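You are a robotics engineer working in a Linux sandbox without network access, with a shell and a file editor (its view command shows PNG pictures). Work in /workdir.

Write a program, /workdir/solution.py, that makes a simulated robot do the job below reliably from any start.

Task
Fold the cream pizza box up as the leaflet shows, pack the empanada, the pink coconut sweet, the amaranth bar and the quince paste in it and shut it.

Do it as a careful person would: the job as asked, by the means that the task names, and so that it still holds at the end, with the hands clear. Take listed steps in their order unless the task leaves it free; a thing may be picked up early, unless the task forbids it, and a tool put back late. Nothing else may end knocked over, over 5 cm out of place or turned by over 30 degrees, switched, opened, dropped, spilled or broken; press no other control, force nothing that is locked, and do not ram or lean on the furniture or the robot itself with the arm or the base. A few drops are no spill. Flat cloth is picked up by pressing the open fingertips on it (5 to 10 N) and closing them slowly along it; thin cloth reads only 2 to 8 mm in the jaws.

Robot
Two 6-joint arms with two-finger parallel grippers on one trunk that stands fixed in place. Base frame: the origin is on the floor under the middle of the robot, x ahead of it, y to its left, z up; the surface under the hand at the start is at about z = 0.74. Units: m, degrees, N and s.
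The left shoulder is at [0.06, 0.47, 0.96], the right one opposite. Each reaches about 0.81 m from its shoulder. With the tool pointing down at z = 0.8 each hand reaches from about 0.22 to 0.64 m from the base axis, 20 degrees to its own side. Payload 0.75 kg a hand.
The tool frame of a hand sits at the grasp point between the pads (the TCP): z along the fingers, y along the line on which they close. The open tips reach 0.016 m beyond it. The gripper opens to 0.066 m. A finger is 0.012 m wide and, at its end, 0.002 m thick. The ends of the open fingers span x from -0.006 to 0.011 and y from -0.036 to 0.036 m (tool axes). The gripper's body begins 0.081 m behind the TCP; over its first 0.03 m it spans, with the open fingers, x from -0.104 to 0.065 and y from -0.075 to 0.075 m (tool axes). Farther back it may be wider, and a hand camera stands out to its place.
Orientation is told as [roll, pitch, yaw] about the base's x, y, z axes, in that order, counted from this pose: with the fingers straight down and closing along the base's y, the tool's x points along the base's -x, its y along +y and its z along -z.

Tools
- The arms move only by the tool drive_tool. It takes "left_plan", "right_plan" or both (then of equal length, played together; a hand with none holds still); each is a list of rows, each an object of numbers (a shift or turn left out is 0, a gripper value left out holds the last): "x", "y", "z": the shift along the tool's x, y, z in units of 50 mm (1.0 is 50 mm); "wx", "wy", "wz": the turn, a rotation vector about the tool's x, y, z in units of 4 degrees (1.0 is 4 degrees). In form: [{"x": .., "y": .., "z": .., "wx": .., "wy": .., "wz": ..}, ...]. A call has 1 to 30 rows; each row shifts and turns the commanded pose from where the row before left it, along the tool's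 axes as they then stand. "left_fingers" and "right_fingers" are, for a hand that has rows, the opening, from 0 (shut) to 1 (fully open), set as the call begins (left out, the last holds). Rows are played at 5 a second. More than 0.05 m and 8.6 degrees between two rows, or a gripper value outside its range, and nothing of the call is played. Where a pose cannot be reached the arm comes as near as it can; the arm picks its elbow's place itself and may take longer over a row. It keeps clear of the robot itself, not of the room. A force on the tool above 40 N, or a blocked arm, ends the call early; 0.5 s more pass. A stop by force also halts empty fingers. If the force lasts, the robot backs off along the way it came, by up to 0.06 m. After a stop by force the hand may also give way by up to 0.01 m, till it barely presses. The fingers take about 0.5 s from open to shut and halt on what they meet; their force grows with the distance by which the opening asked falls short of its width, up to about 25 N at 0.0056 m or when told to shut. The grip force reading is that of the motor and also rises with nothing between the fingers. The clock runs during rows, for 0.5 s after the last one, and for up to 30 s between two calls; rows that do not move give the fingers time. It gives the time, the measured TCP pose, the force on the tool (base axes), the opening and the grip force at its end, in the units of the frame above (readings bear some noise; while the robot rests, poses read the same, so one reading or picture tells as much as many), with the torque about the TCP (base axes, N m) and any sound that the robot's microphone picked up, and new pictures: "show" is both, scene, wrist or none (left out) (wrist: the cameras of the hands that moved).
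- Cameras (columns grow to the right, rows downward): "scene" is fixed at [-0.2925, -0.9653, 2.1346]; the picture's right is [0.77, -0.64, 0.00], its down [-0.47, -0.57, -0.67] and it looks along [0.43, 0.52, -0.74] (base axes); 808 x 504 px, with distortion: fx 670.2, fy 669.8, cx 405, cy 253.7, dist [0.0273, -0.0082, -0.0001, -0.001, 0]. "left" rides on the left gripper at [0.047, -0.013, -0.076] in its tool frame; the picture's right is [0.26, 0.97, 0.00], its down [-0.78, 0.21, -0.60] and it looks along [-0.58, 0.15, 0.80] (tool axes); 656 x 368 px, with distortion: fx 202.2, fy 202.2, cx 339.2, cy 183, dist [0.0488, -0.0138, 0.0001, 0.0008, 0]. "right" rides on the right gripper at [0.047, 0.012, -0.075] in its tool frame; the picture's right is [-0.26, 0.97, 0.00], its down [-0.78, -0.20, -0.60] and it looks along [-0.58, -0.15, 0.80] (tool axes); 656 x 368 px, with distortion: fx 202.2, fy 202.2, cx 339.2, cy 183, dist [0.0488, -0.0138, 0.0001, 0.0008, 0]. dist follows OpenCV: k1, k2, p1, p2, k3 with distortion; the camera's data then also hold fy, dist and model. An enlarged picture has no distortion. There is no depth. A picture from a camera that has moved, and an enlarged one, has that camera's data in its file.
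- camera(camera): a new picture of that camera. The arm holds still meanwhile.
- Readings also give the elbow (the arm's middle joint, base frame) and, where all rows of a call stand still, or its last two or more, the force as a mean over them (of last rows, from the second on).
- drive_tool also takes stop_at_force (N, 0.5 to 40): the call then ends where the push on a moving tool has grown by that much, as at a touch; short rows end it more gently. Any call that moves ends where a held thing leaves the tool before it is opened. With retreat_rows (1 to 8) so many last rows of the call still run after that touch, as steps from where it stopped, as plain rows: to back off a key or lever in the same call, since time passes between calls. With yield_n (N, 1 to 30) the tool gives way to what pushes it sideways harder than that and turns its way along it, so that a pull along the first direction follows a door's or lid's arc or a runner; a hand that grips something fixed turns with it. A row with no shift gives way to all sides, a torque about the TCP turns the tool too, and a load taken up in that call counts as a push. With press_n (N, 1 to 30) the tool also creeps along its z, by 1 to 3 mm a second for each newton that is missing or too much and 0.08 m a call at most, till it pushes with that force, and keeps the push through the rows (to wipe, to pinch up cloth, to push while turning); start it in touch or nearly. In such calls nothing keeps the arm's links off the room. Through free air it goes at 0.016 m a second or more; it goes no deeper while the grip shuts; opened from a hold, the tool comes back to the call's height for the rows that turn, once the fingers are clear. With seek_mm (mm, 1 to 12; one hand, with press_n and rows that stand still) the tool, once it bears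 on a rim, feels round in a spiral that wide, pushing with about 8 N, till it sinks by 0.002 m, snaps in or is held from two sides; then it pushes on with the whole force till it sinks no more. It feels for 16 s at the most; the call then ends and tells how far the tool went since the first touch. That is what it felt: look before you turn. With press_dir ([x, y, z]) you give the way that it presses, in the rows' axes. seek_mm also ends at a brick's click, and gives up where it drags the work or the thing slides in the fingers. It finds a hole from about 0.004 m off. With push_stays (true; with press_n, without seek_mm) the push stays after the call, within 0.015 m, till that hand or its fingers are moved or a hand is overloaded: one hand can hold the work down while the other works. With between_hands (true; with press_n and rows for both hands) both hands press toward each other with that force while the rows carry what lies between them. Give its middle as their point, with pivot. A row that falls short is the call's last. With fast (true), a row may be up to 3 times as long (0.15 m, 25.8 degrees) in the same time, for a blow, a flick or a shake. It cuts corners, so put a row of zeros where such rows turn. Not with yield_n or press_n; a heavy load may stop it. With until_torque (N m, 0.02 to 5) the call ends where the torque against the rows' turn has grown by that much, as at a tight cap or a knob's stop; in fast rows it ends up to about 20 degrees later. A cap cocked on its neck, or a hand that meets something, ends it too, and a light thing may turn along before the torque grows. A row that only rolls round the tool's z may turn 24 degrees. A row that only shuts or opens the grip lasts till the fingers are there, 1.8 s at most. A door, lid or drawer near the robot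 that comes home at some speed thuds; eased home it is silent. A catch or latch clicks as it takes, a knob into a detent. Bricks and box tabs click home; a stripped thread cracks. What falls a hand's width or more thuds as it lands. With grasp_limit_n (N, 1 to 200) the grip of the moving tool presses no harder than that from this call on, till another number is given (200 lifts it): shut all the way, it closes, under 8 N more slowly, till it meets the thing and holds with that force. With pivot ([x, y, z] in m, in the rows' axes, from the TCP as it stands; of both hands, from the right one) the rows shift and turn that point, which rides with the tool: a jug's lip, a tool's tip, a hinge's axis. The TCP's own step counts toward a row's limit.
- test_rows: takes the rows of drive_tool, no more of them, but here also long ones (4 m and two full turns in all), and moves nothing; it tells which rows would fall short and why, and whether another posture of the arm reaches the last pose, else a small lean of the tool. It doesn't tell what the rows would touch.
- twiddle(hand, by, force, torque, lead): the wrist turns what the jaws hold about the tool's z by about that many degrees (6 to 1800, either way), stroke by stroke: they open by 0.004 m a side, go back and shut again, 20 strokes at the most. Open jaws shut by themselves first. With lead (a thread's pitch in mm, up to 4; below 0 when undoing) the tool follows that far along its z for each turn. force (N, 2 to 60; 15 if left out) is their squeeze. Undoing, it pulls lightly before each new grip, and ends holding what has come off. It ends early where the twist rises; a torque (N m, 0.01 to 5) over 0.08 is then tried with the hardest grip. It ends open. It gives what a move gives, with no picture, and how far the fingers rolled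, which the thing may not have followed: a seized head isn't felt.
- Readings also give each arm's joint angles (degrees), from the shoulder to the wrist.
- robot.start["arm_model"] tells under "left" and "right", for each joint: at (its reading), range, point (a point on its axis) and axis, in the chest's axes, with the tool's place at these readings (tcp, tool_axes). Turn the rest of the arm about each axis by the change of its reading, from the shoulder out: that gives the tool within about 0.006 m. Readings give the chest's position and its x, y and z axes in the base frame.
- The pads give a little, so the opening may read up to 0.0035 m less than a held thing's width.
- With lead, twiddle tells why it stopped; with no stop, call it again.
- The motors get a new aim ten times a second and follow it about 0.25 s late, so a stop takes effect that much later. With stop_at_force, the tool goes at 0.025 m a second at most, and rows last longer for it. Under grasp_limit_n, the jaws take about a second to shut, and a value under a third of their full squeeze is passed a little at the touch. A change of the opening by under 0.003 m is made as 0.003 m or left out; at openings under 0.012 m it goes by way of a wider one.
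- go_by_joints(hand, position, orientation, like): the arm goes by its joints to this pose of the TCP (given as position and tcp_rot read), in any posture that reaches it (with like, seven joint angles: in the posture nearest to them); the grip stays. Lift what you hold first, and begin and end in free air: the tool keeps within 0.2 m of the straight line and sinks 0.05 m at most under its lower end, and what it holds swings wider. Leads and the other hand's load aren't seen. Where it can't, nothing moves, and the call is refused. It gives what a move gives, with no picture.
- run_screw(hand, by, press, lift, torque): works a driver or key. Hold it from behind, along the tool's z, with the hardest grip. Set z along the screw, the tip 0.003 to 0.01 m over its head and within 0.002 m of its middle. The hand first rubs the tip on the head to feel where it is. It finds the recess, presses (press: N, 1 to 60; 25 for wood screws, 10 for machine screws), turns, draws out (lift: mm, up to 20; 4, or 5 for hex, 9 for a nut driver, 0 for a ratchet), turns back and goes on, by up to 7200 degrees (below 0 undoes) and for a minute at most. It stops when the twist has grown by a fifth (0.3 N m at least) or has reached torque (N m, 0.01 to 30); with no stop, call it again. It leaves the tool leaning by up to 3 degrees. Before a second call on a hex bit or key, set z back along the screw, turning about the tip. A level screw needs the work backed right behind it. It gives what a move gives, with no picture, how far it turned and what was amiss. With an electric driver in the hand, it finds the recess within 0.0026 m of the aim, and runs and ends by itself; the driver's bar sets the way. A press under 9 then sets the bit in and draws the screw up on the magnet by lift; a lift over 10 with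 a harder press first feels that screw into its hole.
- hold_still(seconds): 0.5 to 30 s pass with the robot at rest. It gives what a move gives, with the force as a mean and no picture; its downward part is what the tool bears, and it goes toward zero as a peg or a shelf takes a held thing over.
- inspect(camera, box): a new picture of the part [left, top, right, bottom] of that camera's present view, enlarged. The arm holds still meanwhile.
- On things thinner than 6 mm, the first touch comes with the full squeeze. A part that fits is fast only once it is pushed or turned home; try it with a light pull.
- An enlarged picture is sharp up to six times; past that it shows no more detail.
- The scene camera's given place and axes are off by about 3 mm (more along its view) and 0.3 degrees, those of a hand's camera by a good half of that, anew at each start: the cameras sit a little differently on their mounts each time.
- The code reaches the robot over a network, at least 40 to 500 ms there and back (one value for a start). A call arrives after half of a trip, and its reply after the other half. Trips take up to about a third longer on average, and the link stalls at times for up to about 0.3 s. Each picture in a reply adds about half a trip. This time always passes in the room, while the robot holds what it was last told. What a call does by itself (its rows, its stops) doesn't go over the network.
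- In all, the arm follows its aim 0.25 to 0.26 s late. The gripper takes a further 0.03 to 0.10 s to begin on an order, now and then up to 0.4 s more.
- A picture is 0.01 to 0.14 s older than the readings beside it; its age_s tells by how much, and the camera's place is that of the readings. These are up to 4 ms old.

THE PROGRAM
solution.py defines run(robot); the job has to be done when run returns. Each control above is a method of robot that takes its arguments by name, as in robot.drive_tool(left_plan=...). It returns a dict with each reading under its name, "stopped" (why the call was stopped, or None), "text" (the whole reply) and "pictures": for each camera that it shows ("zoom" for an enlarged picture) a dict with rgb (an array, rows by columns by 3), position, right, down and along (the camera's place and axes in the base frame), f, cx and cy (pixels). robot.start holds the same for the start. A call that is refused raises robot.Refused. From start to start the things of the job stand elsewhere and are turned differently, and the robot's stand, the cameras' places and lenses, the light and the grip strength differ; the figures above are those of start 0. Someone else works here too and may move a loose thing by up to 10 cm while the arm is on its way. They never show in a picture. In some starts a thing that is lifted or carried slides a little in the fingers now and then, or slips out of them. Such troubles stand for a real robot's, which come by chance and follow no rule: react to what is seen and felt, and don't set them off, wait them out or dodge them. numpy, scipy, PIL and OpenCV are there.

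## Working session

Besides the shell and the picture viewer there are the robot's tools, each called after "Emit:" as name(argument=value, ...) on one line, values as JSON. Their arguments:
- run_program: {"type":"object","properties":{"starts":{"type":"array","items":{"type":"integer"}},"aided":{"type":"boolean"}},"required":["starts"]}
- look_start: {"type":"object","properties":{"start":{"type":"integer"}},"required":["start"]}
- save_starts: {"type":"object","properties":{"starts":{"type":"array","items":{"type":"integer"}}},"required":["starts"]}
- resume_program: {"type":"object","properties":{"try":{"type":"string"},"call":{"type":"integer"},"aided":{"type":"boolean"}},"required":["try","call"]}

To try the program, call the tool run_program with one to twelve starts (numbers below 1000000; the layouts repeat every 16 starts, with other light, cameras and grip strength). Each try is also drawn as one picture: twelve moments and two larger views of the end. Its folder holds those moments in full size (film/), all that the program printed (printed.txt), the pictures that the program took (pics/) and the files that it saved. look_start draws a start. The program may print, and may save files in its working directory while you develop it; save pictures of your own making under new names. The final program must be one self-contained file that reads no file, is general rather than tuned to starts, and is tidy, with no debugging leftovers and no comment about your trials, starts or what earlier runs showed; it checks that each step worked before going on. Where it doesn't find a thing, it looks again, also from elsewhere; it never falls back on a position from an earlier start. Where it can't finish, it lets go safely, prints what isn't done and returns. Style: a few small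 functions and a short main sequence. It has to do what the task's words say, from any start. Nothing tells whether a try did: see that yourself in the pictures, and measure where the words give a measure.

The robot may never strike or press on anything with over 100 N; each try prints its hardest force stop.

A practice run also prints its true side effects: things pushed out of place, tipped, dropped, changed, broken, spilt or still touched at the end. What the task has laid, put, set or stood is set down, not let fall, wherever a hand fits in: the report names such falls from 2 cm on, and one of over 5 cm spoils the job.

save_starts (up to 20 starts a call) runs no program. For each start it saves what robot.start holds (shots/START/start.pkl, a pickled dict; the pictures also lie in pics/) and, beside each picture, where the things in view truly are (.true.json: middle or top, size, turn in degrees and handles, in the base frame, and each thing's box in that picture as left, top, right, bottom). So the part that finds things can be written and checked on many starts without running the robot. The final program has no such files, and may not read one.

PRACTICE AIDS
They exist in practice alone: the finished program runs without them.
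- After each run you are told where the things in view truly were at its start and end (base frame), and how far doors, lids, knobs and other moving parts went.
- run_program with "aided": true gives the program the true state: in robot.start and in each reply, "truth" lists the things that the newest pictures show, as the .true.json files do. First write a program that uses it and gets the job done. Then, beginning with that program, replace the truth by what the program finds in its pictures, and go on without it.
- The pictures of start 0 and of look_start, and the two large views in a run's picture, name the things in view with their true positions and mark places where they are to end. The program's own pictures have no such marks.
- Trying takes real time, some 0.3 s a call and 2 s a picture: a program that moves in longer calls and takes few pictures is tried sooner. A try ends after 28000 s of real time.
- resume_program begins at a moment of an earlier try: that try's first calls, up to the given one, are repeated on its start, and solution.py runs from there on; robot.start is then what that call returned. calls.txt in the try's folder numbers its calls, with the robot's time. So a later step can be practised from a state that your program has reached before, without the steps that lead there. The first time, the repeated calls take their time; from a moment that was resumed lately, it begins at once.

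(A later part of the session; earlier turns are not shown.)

```bash
cd /workdir && cat src/6_fold.py
```

```text
# ---------------------------------------------------------------- ways of bending card

PAD_SLOPE = 4.7
# The blank's centre of weight, and spots to drag it by: u, v, and the radius at which its friction then seems to act.
BALANCE = np.array([0, 75])
SPOTS = [(0, 190, 280), (0, 225, 280), (0, 318, 230)] + [
    (s * u, v, radius) for s in (-1, 1) for u, v, radius in ((106, -112, 180), (106, 108, 180), (98, 232, 220))]
# Rolling the front wall over: the hand's lean and opening, the outer tip's x and z, and the downward push.
ROLL = [(33, 45, 5, 36, 3), (18, 42, 7, 36, 6), (8, 37, 8, 33, 10), (2, 33, 8, 28, 12), (0, 28, 7, 23, 13),
        (0, 23, 5, 22, 10), (0, 20, 3.5, 22, 7), (0, 15, 3, 22, 5)]
LOCKED = {'front wall': 90, 'wall top': 88, 'inner wall': 92, 'left side': 89, 'right side': 89,
          'left front ear': 90, 'right front ear': 90}
SPRUNG = {'front wall': 48, 'wall top': 15, 'inner wall': 87, 'left side': 84, 'right side': 84,
          'left front ear': 78, 'right front ear': 78}
SHUT = {'back wall': 88, 'lid': 92, 'flap': 86}
AJAR = {'back wall': 45, 'lid': 25, 'flap': 62}


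def crease(box, name, v=None):
    """Frame on the table under a panel's crease, with x pointing outward over the flat panel."""
    _, point, out, _ = PANELS[name]
    return box.T @ pose([point[0], point[1] if v is None else v, 0], turn(Z, out))


def length(name):
    _, point, out, outline = PANELS[name]
    return 48.4 if name == 'inner wall' else ((np.array(outline) - point) @ cs(out)).max()


def face(r, angle):
    """The point (x, z) on the outer face of a raised panel, r from its crease."""
    return r * cs(angle) + 1.5 * cs(angle - 90) + [0, 1.5]


def finger(H, x, z, lean, side, half, pitch=0, y=0):
    """Tool pose with one fingertip at (x, y, z) of the crease frame H: the outer one if half, which is half
    the opening, is positive. The wrist leans outward; side is 1 for the tool's y to point outward."""
    R = turn(Y, lean) @ turn(X, pitch) @ turn(Z, -90 * side) @ DOWN
    return H @ pose(np.array([x, y, z]) - R @ (TIP + [0, side * half, 0]), R)


def sprung_back(angle):
    return 0.62 * (angle - 11)


def hold(arm, box, v, force, opening=60, lean=25, z=3):
    """Press both fingertips on the box's middle line."""
    at = lambda above: post(box.T, 0, v, z + above, 90 * arm.side, lean)
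    approach(arm, box, lambda: at(10), 120, grip=opening, limit=200)
    arm.move([at(4), at(0)], step=3)
    arm.move(at(0), push=-force * Z)


def dragged(T, spot, target):
    """Where the box comes to lie when a spot on it is dragged to a target."""
    lever = spot[:2] - BALANCE
    for point in np.linspace(apply(T, np.r_[spot[:2], 0]), target, 5)[1:]:
        step = apply(inv(T), point) - np.r_[spot[:2], 0]
        angle = np.degrees((lever[0] * step[1] - lever[1] * step[0]) / (lever @ lever + spot[2] ** 2))
        T = T @ pose(step) @ about(np.r_[spot[:2], 0], Z, angle)
    return T


def plan_drag(arm, box, place):
    """The spot and the target of the drag that does most to bring the box to a place, within the free part of the table."""
    def excess(T):
        x, y, _ = apply(T, rim).T
        return np.array([x[y < 350].max() - 585, -140 - y.min(), y.max() - 520, 350 - apply(T, np.r_[BALANCE, 0])[0]])

    def cost(drag):
        spot, start, target = drag
        ends, T = np.array([start, target]), dragged(box.T, spot, target)
        awkward = [np.linalg.norm((ends - arm.pivots[1])[:, :2], axis=1).max() - 590, np.abs(ends[:, 0] - 435).max() - 125,
                   *(excess(T) - allowed)]
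        shift, angle = gap(T, place)
        return shift + 0.5 * angle ** 2 + 3 * angle + 0.03 * np.linalg.norm(target - start) + 20 * max(0, *awkward)

    frames = box.frames()
    rim = np.array([apply(inv(box.T) @ frame, point) for frame, point in zip(frames[EDGES[0]], EDGES[1])])
    allowed, drags = np.max([excess(box.T), excess(place), np.zeros(4)], axis=0), []
    for spot in np.array(SPOTS + [(0, v * arm.side, 330) for v in (-35, 0, 25)]):
        start, end = (apply(T, np.r_[spot[:2], 0]) for T in (box.T, place))
        if frames[panel_at(spot)][2, 2] > 0.998:
            steps = [np.r_[far * cs(way), 0] for far in (15, 35, 70, 120) for way in range(0, 360, 30)]
            drags += [(spot, start, start + step) for step in steps + [end - start, (place - box.T)[:3, 3]]]
    spot, _, target = min(drags, key=cost)
    return spot, target


def bring(arm, box, place, play=(8, 4)):
    """Slide the box to a place under the shut fingertips, if it is not there."""
    at = lambda point, z: post(on_table(*point[:2]), 0, 0, z, 90 * arm.side, 25)
    for _ in range(14):
        if (gap(box.T, place) < play).all():
            return
        park(arm.other)
        spot, target = plan_drag(arm, box, place)
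        approach(arm, box, lambda: at(apply(box.T, np.r_[spot[:2], 0]), 13), 120, grip=0, limit=200)
        start, aim = apply(box.T, np.r_[spot[:2], 0]), target
        arm.move([at(start, 7), at(start, 3)], step=3)
        arm.move(at(start, 3), push=-18 * Z)
        offset = start - arm.T[:3, 3]
        for _ in range(2):
            arm.move(at(aim, 3), step=10, push=-18 * Z, rest=1)
            reached = np.r_[(arm.T[:3, 3] + offset)[:2], TABLE]
            aim = aim + np.clip(target - reached, -10, 10)
        box.T = dragged(box.T, spot, reached)
        arm.move(up(arm.T, 30))
        arm.move(up(arm.goal, 70), grip=66)
        inspect(arm, box)
    require((gap(box.T, place) < np.multiply(play, 2)).all(), 'the box does not slide to its working place')


def crimp(arm, box, name, again, side, v=None, most=40, pitch=0):
    """Give a low panel a bend with one hand: the inner finger holds the card down, the outer one brings it up.
    Where a flat panel has slipped from it before, the outer finger dips by another amount."""
    start, size = np.clip(box[name], 0, 50), length(name)
    double = name == 'inner wall'
    dip, limit = ((0.3, 1.3, -0.5)[again % 3], 12) if start < 4 else (0, 12 if double else 10)
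    edge, roll = face(size, start), np.interp(start, [0, 6, 35, 55], [-2.4, -2, 0, 17])
    anchor = np.array([max(edge[0] - (61 - (edge[1] - 3) * cs(roll)[1]) / cs(roll)[0], -45), 3.0])
    on_pad = max((edge - anchor) @ cs(roll + 90), 0)

    def jaws(angle):
        """The roll and the opening that keep the panel's edge at the same place on the pad."""
        d = face(size, angle) - anchor
        roll = bearing(d) - np.degrees(np.arcsin(on_pad / np.linalg.norm(d)))
        return roll, d @ cs(roll) - on_pad * np.tan(np.radians(PAD_SLOPE))

    def at(roll, opening, above=0):
        z = 3 + above + 2 * max(cs(roll)[1], 0) + 6 * abs(cs(pitch)[1])
        return finger(crease(box, name, v), anchor[0], z, dip - roll, side, -opening / 2, pitch)

    end = start
    while end < (80 if double or start > 4 else 36) and jaws(end + 2)[0] < most:
        end += 2
    push, squeeze = -(22 if start < 15 else 19) * Z, np.interp(on_pad, [4, 15], [14, 6])
    approach(arm, box, lambda: at(roll, 66, edge[1] + 10), 100, grip=66, limit=limit)
    arm.move([at(roll, 66, 10), at(roll, 66, 4), at(roll, 66)], step=6)
    arm.move(at(roll, 66), push=push)
    for angle in [start, *np.linspace(start + 1.5, end, 4)]:
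        roll, opening = jaws(angle)
        arm.move(at(roll, opening - 2), rate=4, push=push, grip=opening - squeeze, rest=5 * (angle < start + 2))
    caught, rest = arm.grip > 2, max(sprung_back(end), start)
    if end > 40:
        arm.move(arm.goal, push=0.8 * push, rest=8)
    for angle in np.linspace(end, rest + 6, int(np.ceil((end - rest) / 26)) + 1)[1:]:
        roll, opening = jaws(angle)
        arm.move(at(roll, opening - 1), rate=4, push=-8 * Z, grip=opening - 1)
    arm.move(at(roll, opening, 4), grip=opening + 3, rest=1)
    opening = min(opening + 10, 66)
    free = at(roll, opening, 5) @ pose([0, 0, -on_pad - 12])
    arm.move([at(roll, opening, 5), free, up(free, 30)], step=12, grip=opening)
    box.expect(name, max(rest - 10 * double, start) if caught else start, 7)
    arm.move(pose((80 if double else -80) * crease(box, name)[:3, 0]) @ up(arm.goal, max(TABLE + 100 - arm.goal[2, 3], 0)))
    inspect(arm, box, 100)


def sweep(arm, box, name, side, end, seconds, v=None, lean=15, pitch=0):
    """Bring a raised panel over with the pad of the outer finger, while the other hand holds the box."""
    def tip(angle):
        return face(length(name), angle) - np.interp(angle, [12, 25, 50], [9, 12, 8]) * cs(max(angle, 90 - lean - PAD_SLOPE))

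    at = lambda p: finger(crease(box, name, v), *p, lean, side, 22.5, pitch)
    first = lambda: np.maximum(tip(box[name]), [-99, 2.5])
    reached = lambda: bearing(np.maximum(apply(inv(crease(box, name, v)), arm.tip(side))[::2] - [0, 1.5], [-99, 0])) + 2
    approach(arm, box, lambda: at(first() + [9, 25]), grip=45)
    arm.move([at(first() + [8, 1]), at(first())], step=6)
    angles = np.arange(min(box[name] + 5, end - 15, 125), min(end - 14, 126), 5)
    arm.move([at(tip(angle)) for angle in angles], step=10)
    aim = angles[-1]
    for child, (parent, *_) in PANELS.items():
        if parent == name:
            box.expect(child, -8, 5, 5)
    for _ in range(6):
        box.expect(name, reached(), 6)
        look(arm, box)
        if reached() > end - 2:
            break
        aim = min(aim + 0.7 * (end - reached()), end + 25)
        arm.move(at(tip(aim)), step=3)
    arm.wait(seconds)
    back = 0.55 * end - 5
    arm.move([at(tip(angle)) for angle in np.linspace(aim, back, 8)[1:]] + [at(tip(back) + [6, 25])], step=10)
    box.expect(name, sprung_back(end) + 3, 8)
    inspect(arm, box)


def turn_ear(arm, box, wall, end, r):
    """Sweep an ear inward with the tip of the outer finger, low down so that its side wall stays upright.
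    The left hand does the back ears and the right hand the front ones."""
    su, sv = (-1 if wall == 'left' else 1), arm.side
    side, ear = f'{wall} side', f'{wall} {"back" if sv > 0 else "front"} ear'

    def at(angle, out=0, z=7):
        c, s = cs(angle)
        return post(box.T, su * (62.5 - r * s + 2 * c + out), sv * (89.2 + r * c + 2 * s), z, sv * 90, 20)

    splay = lambda: (r + 12) * max(-cs(box[ear])[1], 0)
    out = lambda: 47 * cs(box[side])[0] + splay() + 9
    approach(arm, box, lambda: at(0, out(), 60), grip=40)
    arm.move([at(0, out(), 25), at(0, 8 + splay())], step=12)
    arm.move([at(angle) for angle in np.linspace(0, end, 19)], step=10)
    arm.wait(4)
    arm.move([at(angle) for angle in np.linspace(end, 60, 6)[1:]] + [at(55, 0, 65)], step=12)
    box.expect(ear, 70, 12)
    box.expect(side, doubt=4)
    arm.move(post(box.T, -su * 5, sv * 90, 90, sv * 90, 20))
    inspect(arm, box)


def nudge(arm, box, wall):
    """Push a side wall in until its ears stand on the floor of the box."""
    at = lambda out, z: post(box.T, (-1 if wall == 'left' else 1) * (63 + out), -52, z, -90, 20)
    approach(arm, box, lambda: at(22, 65), 90, grip=40)
    arm.move([at(22, 38), at(-7, 38)], step=8, rest=2)
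    arm.move([at(16, 38), at(16, 70)], step=12)
    box.expect(f'{wall} side', doubt=4)


def pinch_ear(arm, box, wall, end):
    """Straddle a side wall and squeeze its back ear against it."""
    su, ear = (-1 if wall == 'left' else 1), f'{wall} back ear'

    def at(angle, opening=46, back=0, z=8):
        c, s = cs(angle)
        return post(box.T, su * (81.5 - 36 * s + 1.5 * c + opening / 2), 89.2 + 36 * c + 1.5 * s + back, z, 90, 20)

    approach(arm, box, lambda: at(box[ear], 46, 22, 62), 100, grip=46, limit=8)
    arm.move([at(box[ear], 46, 14, 30), at(box[ear], 46, 9)], step=12)
    arm.move([at(angle) for angle in np.linspace(box[ear], 115, 7)], step=10)
    for angle in (128, 142, end):
        opening = 1.5 + cs(angle) @ [-1.5, 36]
        arm.move(at(angle, opening), step=4, grip=opening - 2, rest=1)
    arm.wait(4)
    arm.move([at(angle) for angle in np.linspace(end - 15, 75, 6)] + [at(75, 46, 10, 65)], step=12, grip=46)
    box.expect(ear, sprung_back(end), 9)
    inspect(arm, box, 100)


def curl_front(arm, box):
    """Give the front wall a first bend, then curl the inner wall back over it."""
    def tip(angle):
        wall = np.interp(angle, [30, 70, 105, 130], [16, 26, 26, 14])
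        top = wall + np.interp(angle, [25, 60], [2, 11])
        edge = 49.1 * cs(wall) + 6.8 * cs(top) + face(48.4, top + angle)
        return edge - 15 * cs(max(top + angle, 78 - PAD_SLOPE))

    at = lambda p, lean=12: finger(crease(box, 'front wall'), *p, lean, -1, 20)
    approach(arm, box, lambda: at((114, 30), 33), grip=40, limit=200)
    start = box['inner wall']
    arm.move([at((110, 2.5), 33), at((66, 2.5), 33)], step=8)
    arm.move([at(face(66, angle), 33) for angle in range(8, 41, 8)], step=8, rest=5)
    arm.move([at(face(68, 14), 33), at(tip(start) + [4, -3])], step=8)
    arm.move([at(tip(angle)) for angle in np.arange(start + 5, 151, 5)], step=8)
    arm.wait(15)
    arm.move([at(tip(angle)) for angle in np.linspace(150, 90, 6)[1:]] + [at((75, 55)), at((85, 75))], step=10)
    box.expect('front wall', 11, 5)
    box.expect('wall top', 0, 2)
    box.expect('inner wall', 85, 12)
    inspect(arm, box, 120)


def roll_front(arm, box):
    """Raise the front wall, then pinch the inner wall down behind the ears. The hand keeps its hold."""
    def tip(angle):
        return face(56, angle) - np.interp(angle, [12, 25, 50, 80], [7, 12, 12, 13]) * cs(max(angle, 55))

    H = lambda: crease(box, 'front wall')
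    at = lambda p, lean, y=52, opening=66: finger(H(), *p, lean, -1, opening / 2, 0, y)
    first = lambda: np.maximum(tip(box['front wall']), [0, 2])
    approach(arm, box, lambda: at(first() + [36, 40], 30, 0), 120, grip=66, limit=12)
    inward = -H()[:3, 0]
    arm.move([at(first() + [16, 0], 30, 0), at(first(), 30, 0)], step=6)
    arm.move([at(tip(angle), 30, 0) for angle in np.linspace(box['front wall'], 84, 18)[1:]], step=8, push=0.7 * inward)
    arm.wait(10)
    arm.move([at(tip(65), 30, 0), at(face(43, 42), 40, 0), at(face(43, 42), 40), at(face(34, 42), 42)], step=8)
    arm.move([at(face(34, angle), 42) for angle in (55, 68, 78, 85)], step=6, push=inward)
    arm.move(at(face(34, 85), 42, opening=57), grip=56, push=inward)
    for rows, out in ((ROLL, 0), (ROLL[2:], 3), (ROLL[2:], 5)):
        lag = np.zeros(2)
        for lean, opening, x, z, force in rows:
            spot = np.array([x + out * (opening > 25), z])
            arm.move(at(spot + lag, lean, opening=opening), step=4, rate=3, grip=opening - 1, limit=200, push=-force * Z, rest=1)
            lag = np.clip(lag + 0.5 * (spot - apply(inv(H()), arm.tip(-1))[::2]), [-6, -9], 6)
        arm.move(at((1.5 + lag[0] / 2, 18), 0, opening=8), grip=0, push=-6 * Z, rest=6)
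        if arm.width < 12:
            break
    require(arm.width < 12, 'the inner wall does not come down')
    arm.move(at((1.5 + lag[0] / 2, 14), -4, opening=8), grip=0, limit=12, push=-10 * Z, rest=3)
    for name, angle in LOCKED.items():
        box.expect(name, angle, 2)
    box.expect('wall top', 58, 5)
    box.expect('inner wall', 121, 5)


def press_front(left, right, box):
    """Press on the wall top until the tabs click into their slots, while the right hand pinches the wall."""
    at = lambda z, u=-66, v=-82: post(box.T, u, v, z, 155, 34, 55)
    left.move(up(left.goal, 70))
    approach(left, box, lambda: at(75, -70, 20), 90, grip=0, limit=200)
    left.move(at(62), step=15)
    left.move(at(53), step=4)
    with suppress(Mishap):
        for force, helping, limit in ((12, 14, 10), (22, 0, 0), (28, 0, 0), (33, 20, 16), (35, 25, 20), (38, 0, 0), (43, 0, 0)):
            if not clicked(left):
                left.move(at(50), push=-force * Z, rest=2)
            if helping and not clicked(left):
                right.move(right.goal, grip=0, limit=limit, push=-helping * Z, rest=2)
    if clicked(left):
        left.move(at(50), push=-25 * Z)
        level_front(right, box)
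    left.move(at(51), push=-8 * Z)
    left.move([at(58), at(64, -70, -40), at(80, -70, 20)], step=12)
    require(clicked(left), 'the tabs of the inner wall are not in their slots')


def level_front(arm, box):
    """Let go of the front wall and press its top down level."""
    top = pose(2.3 * box.T[:3, 1]) @ up(arm.T, TABLE + 53 - apply(arm.T, TIP)[2])
    arm.move(arm.T, rest=1)
    arm.move(arm.goal, grip=30, limit=200, rest=2)
    arm.move(up(top, 12))
    arm.move(up(top, 12), grip=0, rest=2)
    arm.move(top, step=4)
    for force in (14, 21, 26, 12):
        arm.move(up(top, -1), push=-force * Z, rest=2)
    arm.move([up(top, 12), pose(-15 * box.T[:3, 1]) @ up(top, 25)], step=12)


def clicked(arm):
    return 'click' in arm.heard + arm.other.heard


def on_lid(wall, lid, r, out=1.5):
    """The point (v, z) that is r along the lid from its crease and out from its outer face."""
    return [86.7, 1.5] + 48.9 * cs(wall) + r * cs(wall + lid) + out * cs(wall + lid - 90)


def lift_lid(arm, box, end=62):
    """Pinch the lid's flap and lift it until the back wall keeps a bend."""
    def at(wall, r=15, out=1):
        angle = wall + box['flap'] + np.interp(wall, [0, end], [2, -4])
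        return finger(box.T @ pose(R=turn(Z, 90)), *(on_lid(wall, 0, 163.4 + out, 0) + r * cs(angle)), 90 - angle, 1, 0)

    start = max(box['back wall'], 0)
    approach(arm, box, lambda: at(start, 55, 0), grip=36, limit=200)
    arm.move(at(start, 15, 0), step=12)
    arm.move(at(start, 15, 0), grip=0, rest=3)
    arm.move([at(wall) for wall in np.arange(start + 2, end + 1, 2)], step=15)
    arm.wait(5)
    arm.move([at(wall) for wall in np.linspace(end, 26, 8)[1:]], step=15)
    arm.move(at(26), grip=40, rest=1)
    arm.move(at(26, 65))
    box.expect('back wall', 21, 4)
    box.expect('lid', 1, 2)
    box.expect('flap', doubt=3)
    inspect(arm, box)


def behind_lid(box, u, wall, lid=0, r=None):
    """Tool pose with the shut fingers on the outside of the lid, r from its crease."""
    lean = np.interp(wall, [50, 90], [43, 35])
    r = r or np.interp(wall + lid, [60, 90, 120], [141, 110, 80])
    v, z = on_lid(wall, lid, r, 1.5 + (163.4 - r) * np.tan(np.radians(max(104 - lean - wall - lid, 0))))
    return post(box.T, u, v + 6 * cs(lean)[0], z - 12 * cs(lean)[1], 90, lean)


def raise_lid(arm, box, u, lid=0, r=None):
    """Reach under the half-raised lid, stand the back wall up and bring the lid to an angle with it.
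    A lid whose crease has gone limp is pushed close to that crease, so that the wall follows."""
    limp = box['lid'] * (box['lid'] > 20)
    start = lambda: 0.75 * (box['back wall'] + 0.7 * box['lid']) + 9 - 0.7 * limp
    at = lambda wall: behind_lid(box, u, wall, limp, limp and np.interp(wall + limp, [60, 80, 100], [141, 125, 30]))
    away = lambda v, z: pose(box.T[:3, :3] @ [0, v, z]) @ at(start() - 3)
    approach(arm, box, lambda: away(60, 20), 210, grip=0, limit=200)
    arm.move([away(40, 0), away(0, 0)], step=12)
    arm.move([at(wall) for wall in np.arange(start(), 91, 2)], step=15)
    arm.move([behind_lid(box, u, 90, angle, 30 if limp else r) for angle in np.arange(min(limp + 3, lid), lid + 1, 3)], step=15)


def prop_lid(arm, box):
    """Bend the back wall so far that the lid stays half open."""
    raise_lid(arm, box, 0, 21, 110)
    arm.wait(15)
    path = [behind_lid(box, 0, wall) for wall in range(90, 47, -6)]
    arm.move(path + [pose(40 * box.T[:3, 1]) @ path[-1]], step=15)
    box.expect('back wall', 43, 5)
    box.expect('lid', 6, 4)
    inspect(arm, box, 210)


def swing_lid(left, right, box):
    """Bring the lid over until its flap hangs above the front wall."""
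    hold(right, box, -82, 15, lean=38, z=50)
    raise_lid(left, box, 20, 60)
    left.move(behind_lid(box, 20, 90, 63), step=15)
    right.move([right.T @ pose([0, 0, -20]), pose(-60 * box.T[:3, 1]) @ right.T @ pose([0, 0, -30])])
    left.move([behind_lid(box, 20, 90, lid) for lid in (66, 69)], step=15)
    box.expect('back wall', 90, 1.5)
    box.expect('lid', 66, 3)


def tuck_lid(left, right, box):
    """Straddle the lid's front corner, squeeze the flap in behind the front wall and press the lid home."""
    def corner(lid, fold, above=0, opening=None, shift=(0, 0)):
        """The pose and the opening with one tip on the lid and the other on the face of the flap."""
        top = on_lid(90, lid, 128.4, 1.5 + above)
        d = top - (on_lid(90, lid, 163.4, 0) + 27 * cs(90 + lid + fold) + 1.5 * cs(lid + fold))
        opening = opening or np.linalg.norm(d)
        v, z = top + shift
        return finger(box.T @ pose(R=turn(Z, -90)), -v, z + 1, bearing(d), -1, -opening / 2), opening

    behind = lambda v, z: post(box.T, 0, v + 5.4, z, 90, 25)
    on_box = lambda T, point: apply(inv(box.T) @ T, point)[1:]
    approach(right, box, lambda: corner(68, box['flap'] + 28, 14, 66)[0], 180, grip=66, limit=200)
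    flap, shift = box['flap'], np.zeros(2)
    right.move(corner(72, flap + 20, 0, 66)[0], step=5)
    left.move([up(left.goal, 20), behind(110, 75), behind(102, 22)], grip=60)
    left.move(behind(87.5, 22), step=4)
    right.move(corner(72, flap - 12, 0, 66)[0], step=5)
    for fold in [*np.linspace(flap, 108, 6), 108, 108]:
        T, opening = corner(72, fold, shift=shift)
        right.move(T, step=4, grip=opening, rest=1)
        slid = max(on_box(left.T, TIP + 6 * X)[0] - 88.2, 0)
        miss = on_box(corner(72, fold)[0], TIP) + [slid, 0] - on_box(right.T, TIP)
        shift = np.clip(shift + [0.7, 0.4] * miss, [-25, -5], [25, 5])
    right.move(corner(79, 103, shift=shift)[0], step=4, rest=1)
    right.move(corner(79, 72, 0, 52, shift * [0.5, 1])[0], step=4, grip=52)
    right.move(corner(80, 72, 0, 66, shift * [0, 1])[0], step=4, grip=66)
    right.move(corner(91, 62, 0, 66)[0], step=4, push=-6 * Z, rest=2)
    left.move([behind(105, 22), behind(120, 120)])
```

```bash
cd /workdir && cat src/8_main.py src/5_look.py
```

```text
# ---------------------------------------------------------------- the steps

SIDES_PLACE, FRONT_PLACE, ROLL_PLACE, LID_PLACE = on_table(400, 125), on_table(385, 45), on_table(385, 20), on_table(395, -45)


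def bend(box, name, least, action, tries=3):
    """Work on a panel until it is seen to stand at the least angle; action is told how often it has failed."""
    for failures in range(tries):
        if box[name] >= least:
            return
        box.working = [name]
        action(failures)
    require(box[name] >= least, f'the {name} does not stay folded')


def calibrate_left(left, right, box):
    park(right)
    calibrate(left, box, 30, 4)
    bring(left, box, SIDES_PLACE, (25, 8))
    calibrate(left, box, 30)


def calibrate_right(left, right, box):
    bring(left, box, SIDES_PLACE)
    park(left)
    calibrate(right, box, 0.7)
    right.calibrated, before = False, box.copy()
    require(look(left, box) and gap(box.T, before.T)[0] < 6, 'the blank has been moved')
    right.calibrated = True
    box.adopt(before)


def fold_sides(left, right, box):
    bring(left, box, SIDES_PLACE)
    park(right)
    bend(box, 'right side', 8, lambda again: crimp(left, box, 'right side', again, 1, 55))
    bend(box, 'left side', 8, lambda again: crimp(left, box, 'left side', again, -1, 30))
    bring(left, box, SIDES_PLACE, (13, 4))
    left.travel(post(box.T, -20, 130, 100, 90, 10, -90))
    hold(right, box, -65, 22)
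    bend(box, 'left side', 74, lambda again: sweep(left, box, 'left side', -1, 139 + 4 * again, 25, 58, 8, 8))
    bend(box, 'right side', 74, lambda again: sweep(left, box, 'right side', 1, 139 + 4 * again, 25, 60, 15, -17))
    for wall in ('left', 'right'):
        bend(box, f'{wall} back ear', 50, lambda _: turn_ear(left, box, wall, 135, 38))


def fold_front_ears(left, right, box):
    bring(left, box, FRONT_PLACE)
    hold(left, box, 42, 15)
    for wall in ('left', 'right'):
        box.expect(f'{wall} back ear', 68, 6)
    bend(box, 'inner wall', 22, lambda again: crimp(right, box, 'inner wall', again, -1, most=38, pitch=13), 6)
    for wall in ('left', 'right'):
        bend(box, f'{wall} front ear', 68, lambda again: turn_ear(right, box, wall, 135 + 5 * again, 42))
        nudge(right, box, wall)
    hold(left, box, 42, 24, 24)
    bend(box, 'inner wall', 68, lambda _: curl_front(right, box))


def fold_front(left, right, box):
    if clicked(left):
        return
    bring(left, box, ROLL_PLACE)
    hold(left, box, 42, 24, 24)
    try:
        roll_front(right, box)
        press_front(left, right, box)
    finally:
        for name, angle in (LOCKED if clicked(left) else SPRUNG).items():
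            box.expect(name, angle, *((0.7, 0) if clicked(left) else (6, 2)))


def fold_back_ears(left, right, box):
    bring(left, box, ROLL_PLACE, (20, 6))
    left.travel(post(box.T, -40, 160, 100, 90, 20), 90)
    hold(right, box, -8, 20, lean=32)
    for wall in ('left', 'right'):
        bend(box, f'{wall} back ear', 82, lambda again: pinch_ear(left, box, wall, 150 + 5 * again))


def fold_lid_panels(left, right, box):
    bring(left, box, LID_PLACE)
    park(right)
    bend(box, 'right wing', 8, lambda again: crimp(left, box, 'right wing', again, 1, 240))
    bend(box, 'flap', 8, lambda again: crimp(left, box, 'flap', again, 1))
    bend(box, 'left wing', 8, lambda again: crimp(left, box, 'left wing', again, -1, 240))
    bring(left, box, LID_PLACE, (13, 4))
    left.travel(post(box.T, 0, 300, 100, 90, 10))
    hold(right, box, 146, 27, 66, 33)
    bend(box, 'left wing', 89, lambda again: sweep(left, box, 'left wing', 1, 155 + 5 * again, 5, 248, 8, 4))
    bend(box, 'right wing', 89, lambda again: sweep(left, box, 'right wing', -1, 149 + 5 * again, 5, 245, 15, -15))
    bend(box, 'flap', 48, lambda again: sweep(left, box, 'flap', 1, 104 + 5 * again, 10))
    left.travel(post(box.T, 0, 300, 100, 90, 10))


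def open_lid(left, right, box):
    if box['back wall'] < 5:
        bring(left, box, LID_PLACE, (18, 6))
        left.travel(post(box.T, 0, 300, 100, 90, 10))
    hold(right, box, 10, 15, lean=28)
    bend(box, 'back wall', 14, lambda _: lift_lid(left, box))
    bend(box, 'back wall', 35, lambda _: prop_lid(left, box))
    inspect(right, box)


def pack(left, right, box):
    park(left)
    right.travel(post(box.T, 0, -70, 150, -90, 18, 90), grip=66)
    inspect(right, box)
    if not box.contents:
        bring(right, box, LID_PLACE, (30, 10))
    for food in FOODS:
        if food.name not in box.contents:
            pack_one(right, box, food)
    for food in missing(right, box, FOODS):
        pack_one(right, box, food)


def check_lid(arm, box):
    """Take the hand off the lid and see that it stays down and hides the food."""
    arm.move(up(arm.T, 120), step=12)
    for name, angle in SHUT.items():
        box.expect(name, angle, 4)
    arm.wait(10)
    inspect(arm, box)
    view = arm.view()
    hidden = sum(not packed(view, box, food) for food in FOODS) > 2
    require(hidden and box['back wall'] > 82 and box['back wall'] + box['lid'] > 175, 'the lid does not stay shut')


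def shut(left, right, box):
    box.working = ['back wall', 'lid']
    try:
        if box['back wall'] + box['lid'] < 150:
            swing_lid(left, right, box)
            tuck_lid(left, right, box)
        else:
            hold(right, box, -45, 8, z=52)
        check_lid(right, box)
    except Mishap:
        for name, angle in AJAR.items():
            box.expect(name, angle, 1, 0.5)
        raise


STEPS = [(calibrate_left, 'bringing the blank within reach'), (calibrate_right, 'calibrating both arms'),
         (fold_sides, 'the side walls and back ears'), (fold_front_ears, 'the front ears'), (fold_front, 'the front wall'),
         (fold_back_ears, 'squaring the back ears'), (fold_lid_panels, 'the wings and the flap'), (open_lid, 'the back wall'),
         (pack, 'packing'), (shut, 'shutting the lid')]


def withdraw(left, right):
    """Let go, draw both hands back along their fingers and park them."""
    for arm in (left, right):
        with suppress(Mishap):
            arm.move(arm.T, grip=arm.width + 20, limit=200, rest=2)
            arm.move(arm.T @ pose([0, 0, -50]), step=10)
    for arm in (left, right):
        with suppress(Mishap):
            park(arm)


def attempt(step, left, right, box):
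    """Do a step; after a mishap let go, look afresh and try again."""
    for failures in range(4):
        try:
            if failures and step is not calibrate_left:
                find(left, box)
            step(left, right, box)
            return True
        except (Mishap, np.linalg.LinAlgError) as mishap:
            print(f'{step.__name__}: {mishap}')
            withdraw(left, right)
    return False


def run(robot):
    left, right = Arm(robot, 'left'), Arm(robot, 'right')
    left.other, right.other = right, left
    box = Box(on_table(430, 100))
    for done, (step, _) in enumerate(STEPS):
        if not attempt(step, left, right, box):
            return print('Not done: ' + '; '.join(words for _, words in STEPS[done:]))
    withdraw(left, right)
    print('The box is folded, packed and shut.')


# ---------------------------------------------------------------- looking

# Postures for calibration, as arguments of post(): spread so that every joint's error shows.
STANCES = {
    'left': [(390, 20, 140, 135, 35, 90), (370, 180, 140, 45, 40, 60), (400, 190, 110, 45, 40, 30),
             (300, 320, 80, 90, 40, 30), (370, 120, 110, -135, 35, 30), (370, 230, 80, 135, 15, -30),
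             (410, 250, 80, 0, 35, -60), (420, 290, 140, 90, 40, -90), (300, 140, 80, -90, 40, -90)],
    'right': [(360, 90, 140, -90, 40, -90), (360, -40, 80, -45, 40, 0), (390, -200, 110, -90, 40, 30),
              (340, -20, 80, 135, 15, 30), (420, 10, 110, -135, 35, 60), (430, 70, 80, -90, 40, 60),
              (360, 0, 140, -45, 40, 60), (300, -60, 80, 0, 25, 90), (430, -60, 80, 180, 35, 90)]}


def post(T, u, v, z, toward, lean, look=None):
    """Tool pose with the middle between the tips at (u, v, z) of T, the wrist leaning toward one bearing
    and the camera looking toward another, by default the same."""
    R = turn(Z, toward) @ turn(Y, lean) @ turn(Z, 0 if look is None else look - toward) @ DOWN
    return T @ pose(np.array([u, v, z + 6 * np.sin(np.radians(lean))]) - R @ TIP, R)


def park(arm):
    """Move a hand out of the other's way, with its camera on the working place."""
    arm.travel(post(on_table(320, 20 + 270 * arm.side), 0, 0, 240, 100 * arm.side, 30, -70 * arm.side), grip=66)


def sight(arm, q, view, blank):
    """Fit the blank closely to a picture. If it is plainly seen, give the joints, the camera in the tool's frame,
    and the blank in the camera's frame with its spread."""
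    fit = blank.track([view], [3, 3, 3, 1, 1, 1])
    if fit.found > 0.6 and np.trace(fit.spread[:3, :3]) < 8:
        return q, inv(arm.fk(q)) @ view.read, inv(view.T) @ blank.T, fit.spread
    return None


def adjust(arm, box, place, play, sights):
    """Fit the arm's joint offsets, its base, its camera's seat and the blank, which is within play of a place,
    to the sights; tell how many of them agree."""
    require(len(sights) >= 4, f'the {arm.hand} camera does not make out the blank')
    shoulder = pose(arm.pivots[1])
    doubts = np.r_[[3] * 6, 5, 5, 5, 0.35, 0.35, 0.35, 1.5, 1.5, 1.5, 0.2, 0.2, 0.2, play, play, play / 4]
    floor = np.diag([0.25, 0.25, 0.25, 0.07, 0.07, 0.07]) ** 2

    def misfit(x):
        arm.offsets, arm.base, arm.mount = x[:6], shoulder @ twist(x[6:12]) @ inv(shoulder), twist(x[12:18])
        box.T = place @ pose([x[18], x[19], 0], turn(Z, x[20]))
        errors = [np.linalg.solve(np.linalg.cholesky(spread + floor),
                                  untwist(inv(arm.true(q) @ camera @ arm.mount @ blank) @ box.T))
                  for q, camera, blank, spread in sights]
        return np.concatenate(errors + [x / doubts])

    x = np.zeros(len(doubts))
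    for loss in ('soft_l1', 'cauchy'):
        x = least_squares(misfit, x, x_scale=doubts, loss=loss).x
    errors = np.sqrt((misfit(x)[:-len(doubts)].reshape(-1, 6) ** 2).mean(1))
    return (errors < 2).sum()


def calibrate(arm, box, play, least=6):
    """Calibrate an arm and its camera on the flat blank, whose place is known to within play."""
    arm.offsets, arm.base, arm.mount, arm.calibrated, shots, sights = np.zeros(6), np.eye(4), np.eye(4), False, [], []
    for stance in STANCES[arm.hand]:
        arm.travel(post(on_table(0, 0), *stance), 100, grip=66)
        shots.append((arm.q, arm.view()))
    arm.gains = white_balance([view for _, view in shots])
    for q, view in shots:
        view.balance(arm.gains)
        anywhere = play > 5 and not sights
        blank = box.searched(view, *((240, 180) if anywhere else (60, 12)))
        blank.track([view], [8, 8, 8, 3, 3, 3])
        sights += filter(None, [sight(arm, q, view, blank)])
        if anywhere and sights:
            box.adopt(blank)
    place = box.T
    adjust(arm, box, place, play, sights)
    for q, view in shots:
        view.T = arm.true(q) @ inv(arm.fk(q)) @ view.read @ arm.mount
    sights = list(filter(None, [sight(arm, q, view, box.copy()) for q, view in shots]))
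    require(adjust(arm, box, place, play, sights) >= least, f'the pictures of the {arm.hand} camera do not agree')
    arm.calibrated = True


def perceive(arm, box):
    """The share of the box's edges that both hand cameras find, and the state of the box that fits them best."""
    def fitted(start, shift, blurs=(1, 0.4, 0.1), cost=0):
        seen = start.copy()
        fit = seen.track(views, [shift, shift, 0.8, 0.2, 0.2, shift / 3], blurs)
        return fit.score - cost, fit, seen

    views, prior = [each.view() for each in (arm, arm.other) if each.calibrated], box.copy()
    prior.doubts = np.minimum(np.hypot(box.doubts, box.slacks), np.maximum(box.doubts, 5.5))
    best = lambda results: max(results, key=lambda result: result[0])
    score, fit, seen = best([fitted(prior, 2.5), fitted(prior, 8, cost=2)])
    if fit.found < 0.5:
        moved = [prior.searched(view, 120, 36) for view in views]
        score, fit, seen = best([(score, fit, seen)] + [fitted(start, 8, cost=12) for start in moved])
    chain = [NAMES.index(name) for name in box.working]
    if chain and box.doubts[chain[-1]] >= 6 and fit.support[chain[-1]] < 0.35:
        results, start = [(score, fit, seen)], seen.copy()
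        start.doubts = prior.doubts.copy()
        start.doubts[chain] = 7
        for start.angles[chain] in product(*[np.arange(0, min(box.angles[i] + 80, 170 / len(chain) + 10), 18) for i in chain]):
            results.append(fitted(start, 2, (1, 0.2), cost=4))
        score, fit, seen = best(results)
    return fit.found, seen


def look(arm, box):
    """Bring the belief about the box up to date; tell whether it was found."""
    found, seen = perceive(arm, box)
    if found > 0.35:
        box.adopt(seen)
    return found > 0.35


def find(arm, box):
    """Look for the box from high up, from several places."""
    for name in box.working:
        box.expect(name, doubt=12)
    for x, y, toward, lean, looking in ((350, 120, 120, 15, -20), (330, 200, 90, 25, -60), (300, 50, 160, 20, 30)):
        arm.travel(post(on_table(x, 20 + y * arm.side), 0, 0, 240, toward * arm.side, lean, looking * arm.side), 240, grip=66)
        if look(arm, box):
            return
    raise Mishap('the box cannot be found')


def approach(arm, box, goal, height=110, **options):
    """Go to goal() from above, having seen from there that the box is still in its place."""
    for _ in range(3):
        T = goal()
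        arm.travel(up(T, max(TABLE + height - T[2, 3], 0)), height, **options)
        if not look(arm, box):
            inspect(arm, box, height + 40)
        if gap(T, goal())[0] < 15:
            return arm.move(goal())
    raise Mishap('the box does not keep its place')


def inspect(arm, box, height=110):
    """Rise and see what has come of the work; rise further if the box is not made out."""
    for rise in (max(TABLE + height - arm.goal[2, 3], 0), 50):
        arm.move(up(arm.goal, rise))
        if look(arm, box):
            return
    raise Mishap('the box is not where it was')


def confirm(arm, box):
    """Look from too near to measure well: keep the belief unless the box has plainly been moved."""
    found, seen = perceive(arm, box)
    if (gap(box.T, seen.T) < (11, 4)).all():
        return found > 0.15
    if found > 0.35:
        box.adopt(seen)
    return found > 0.35
```

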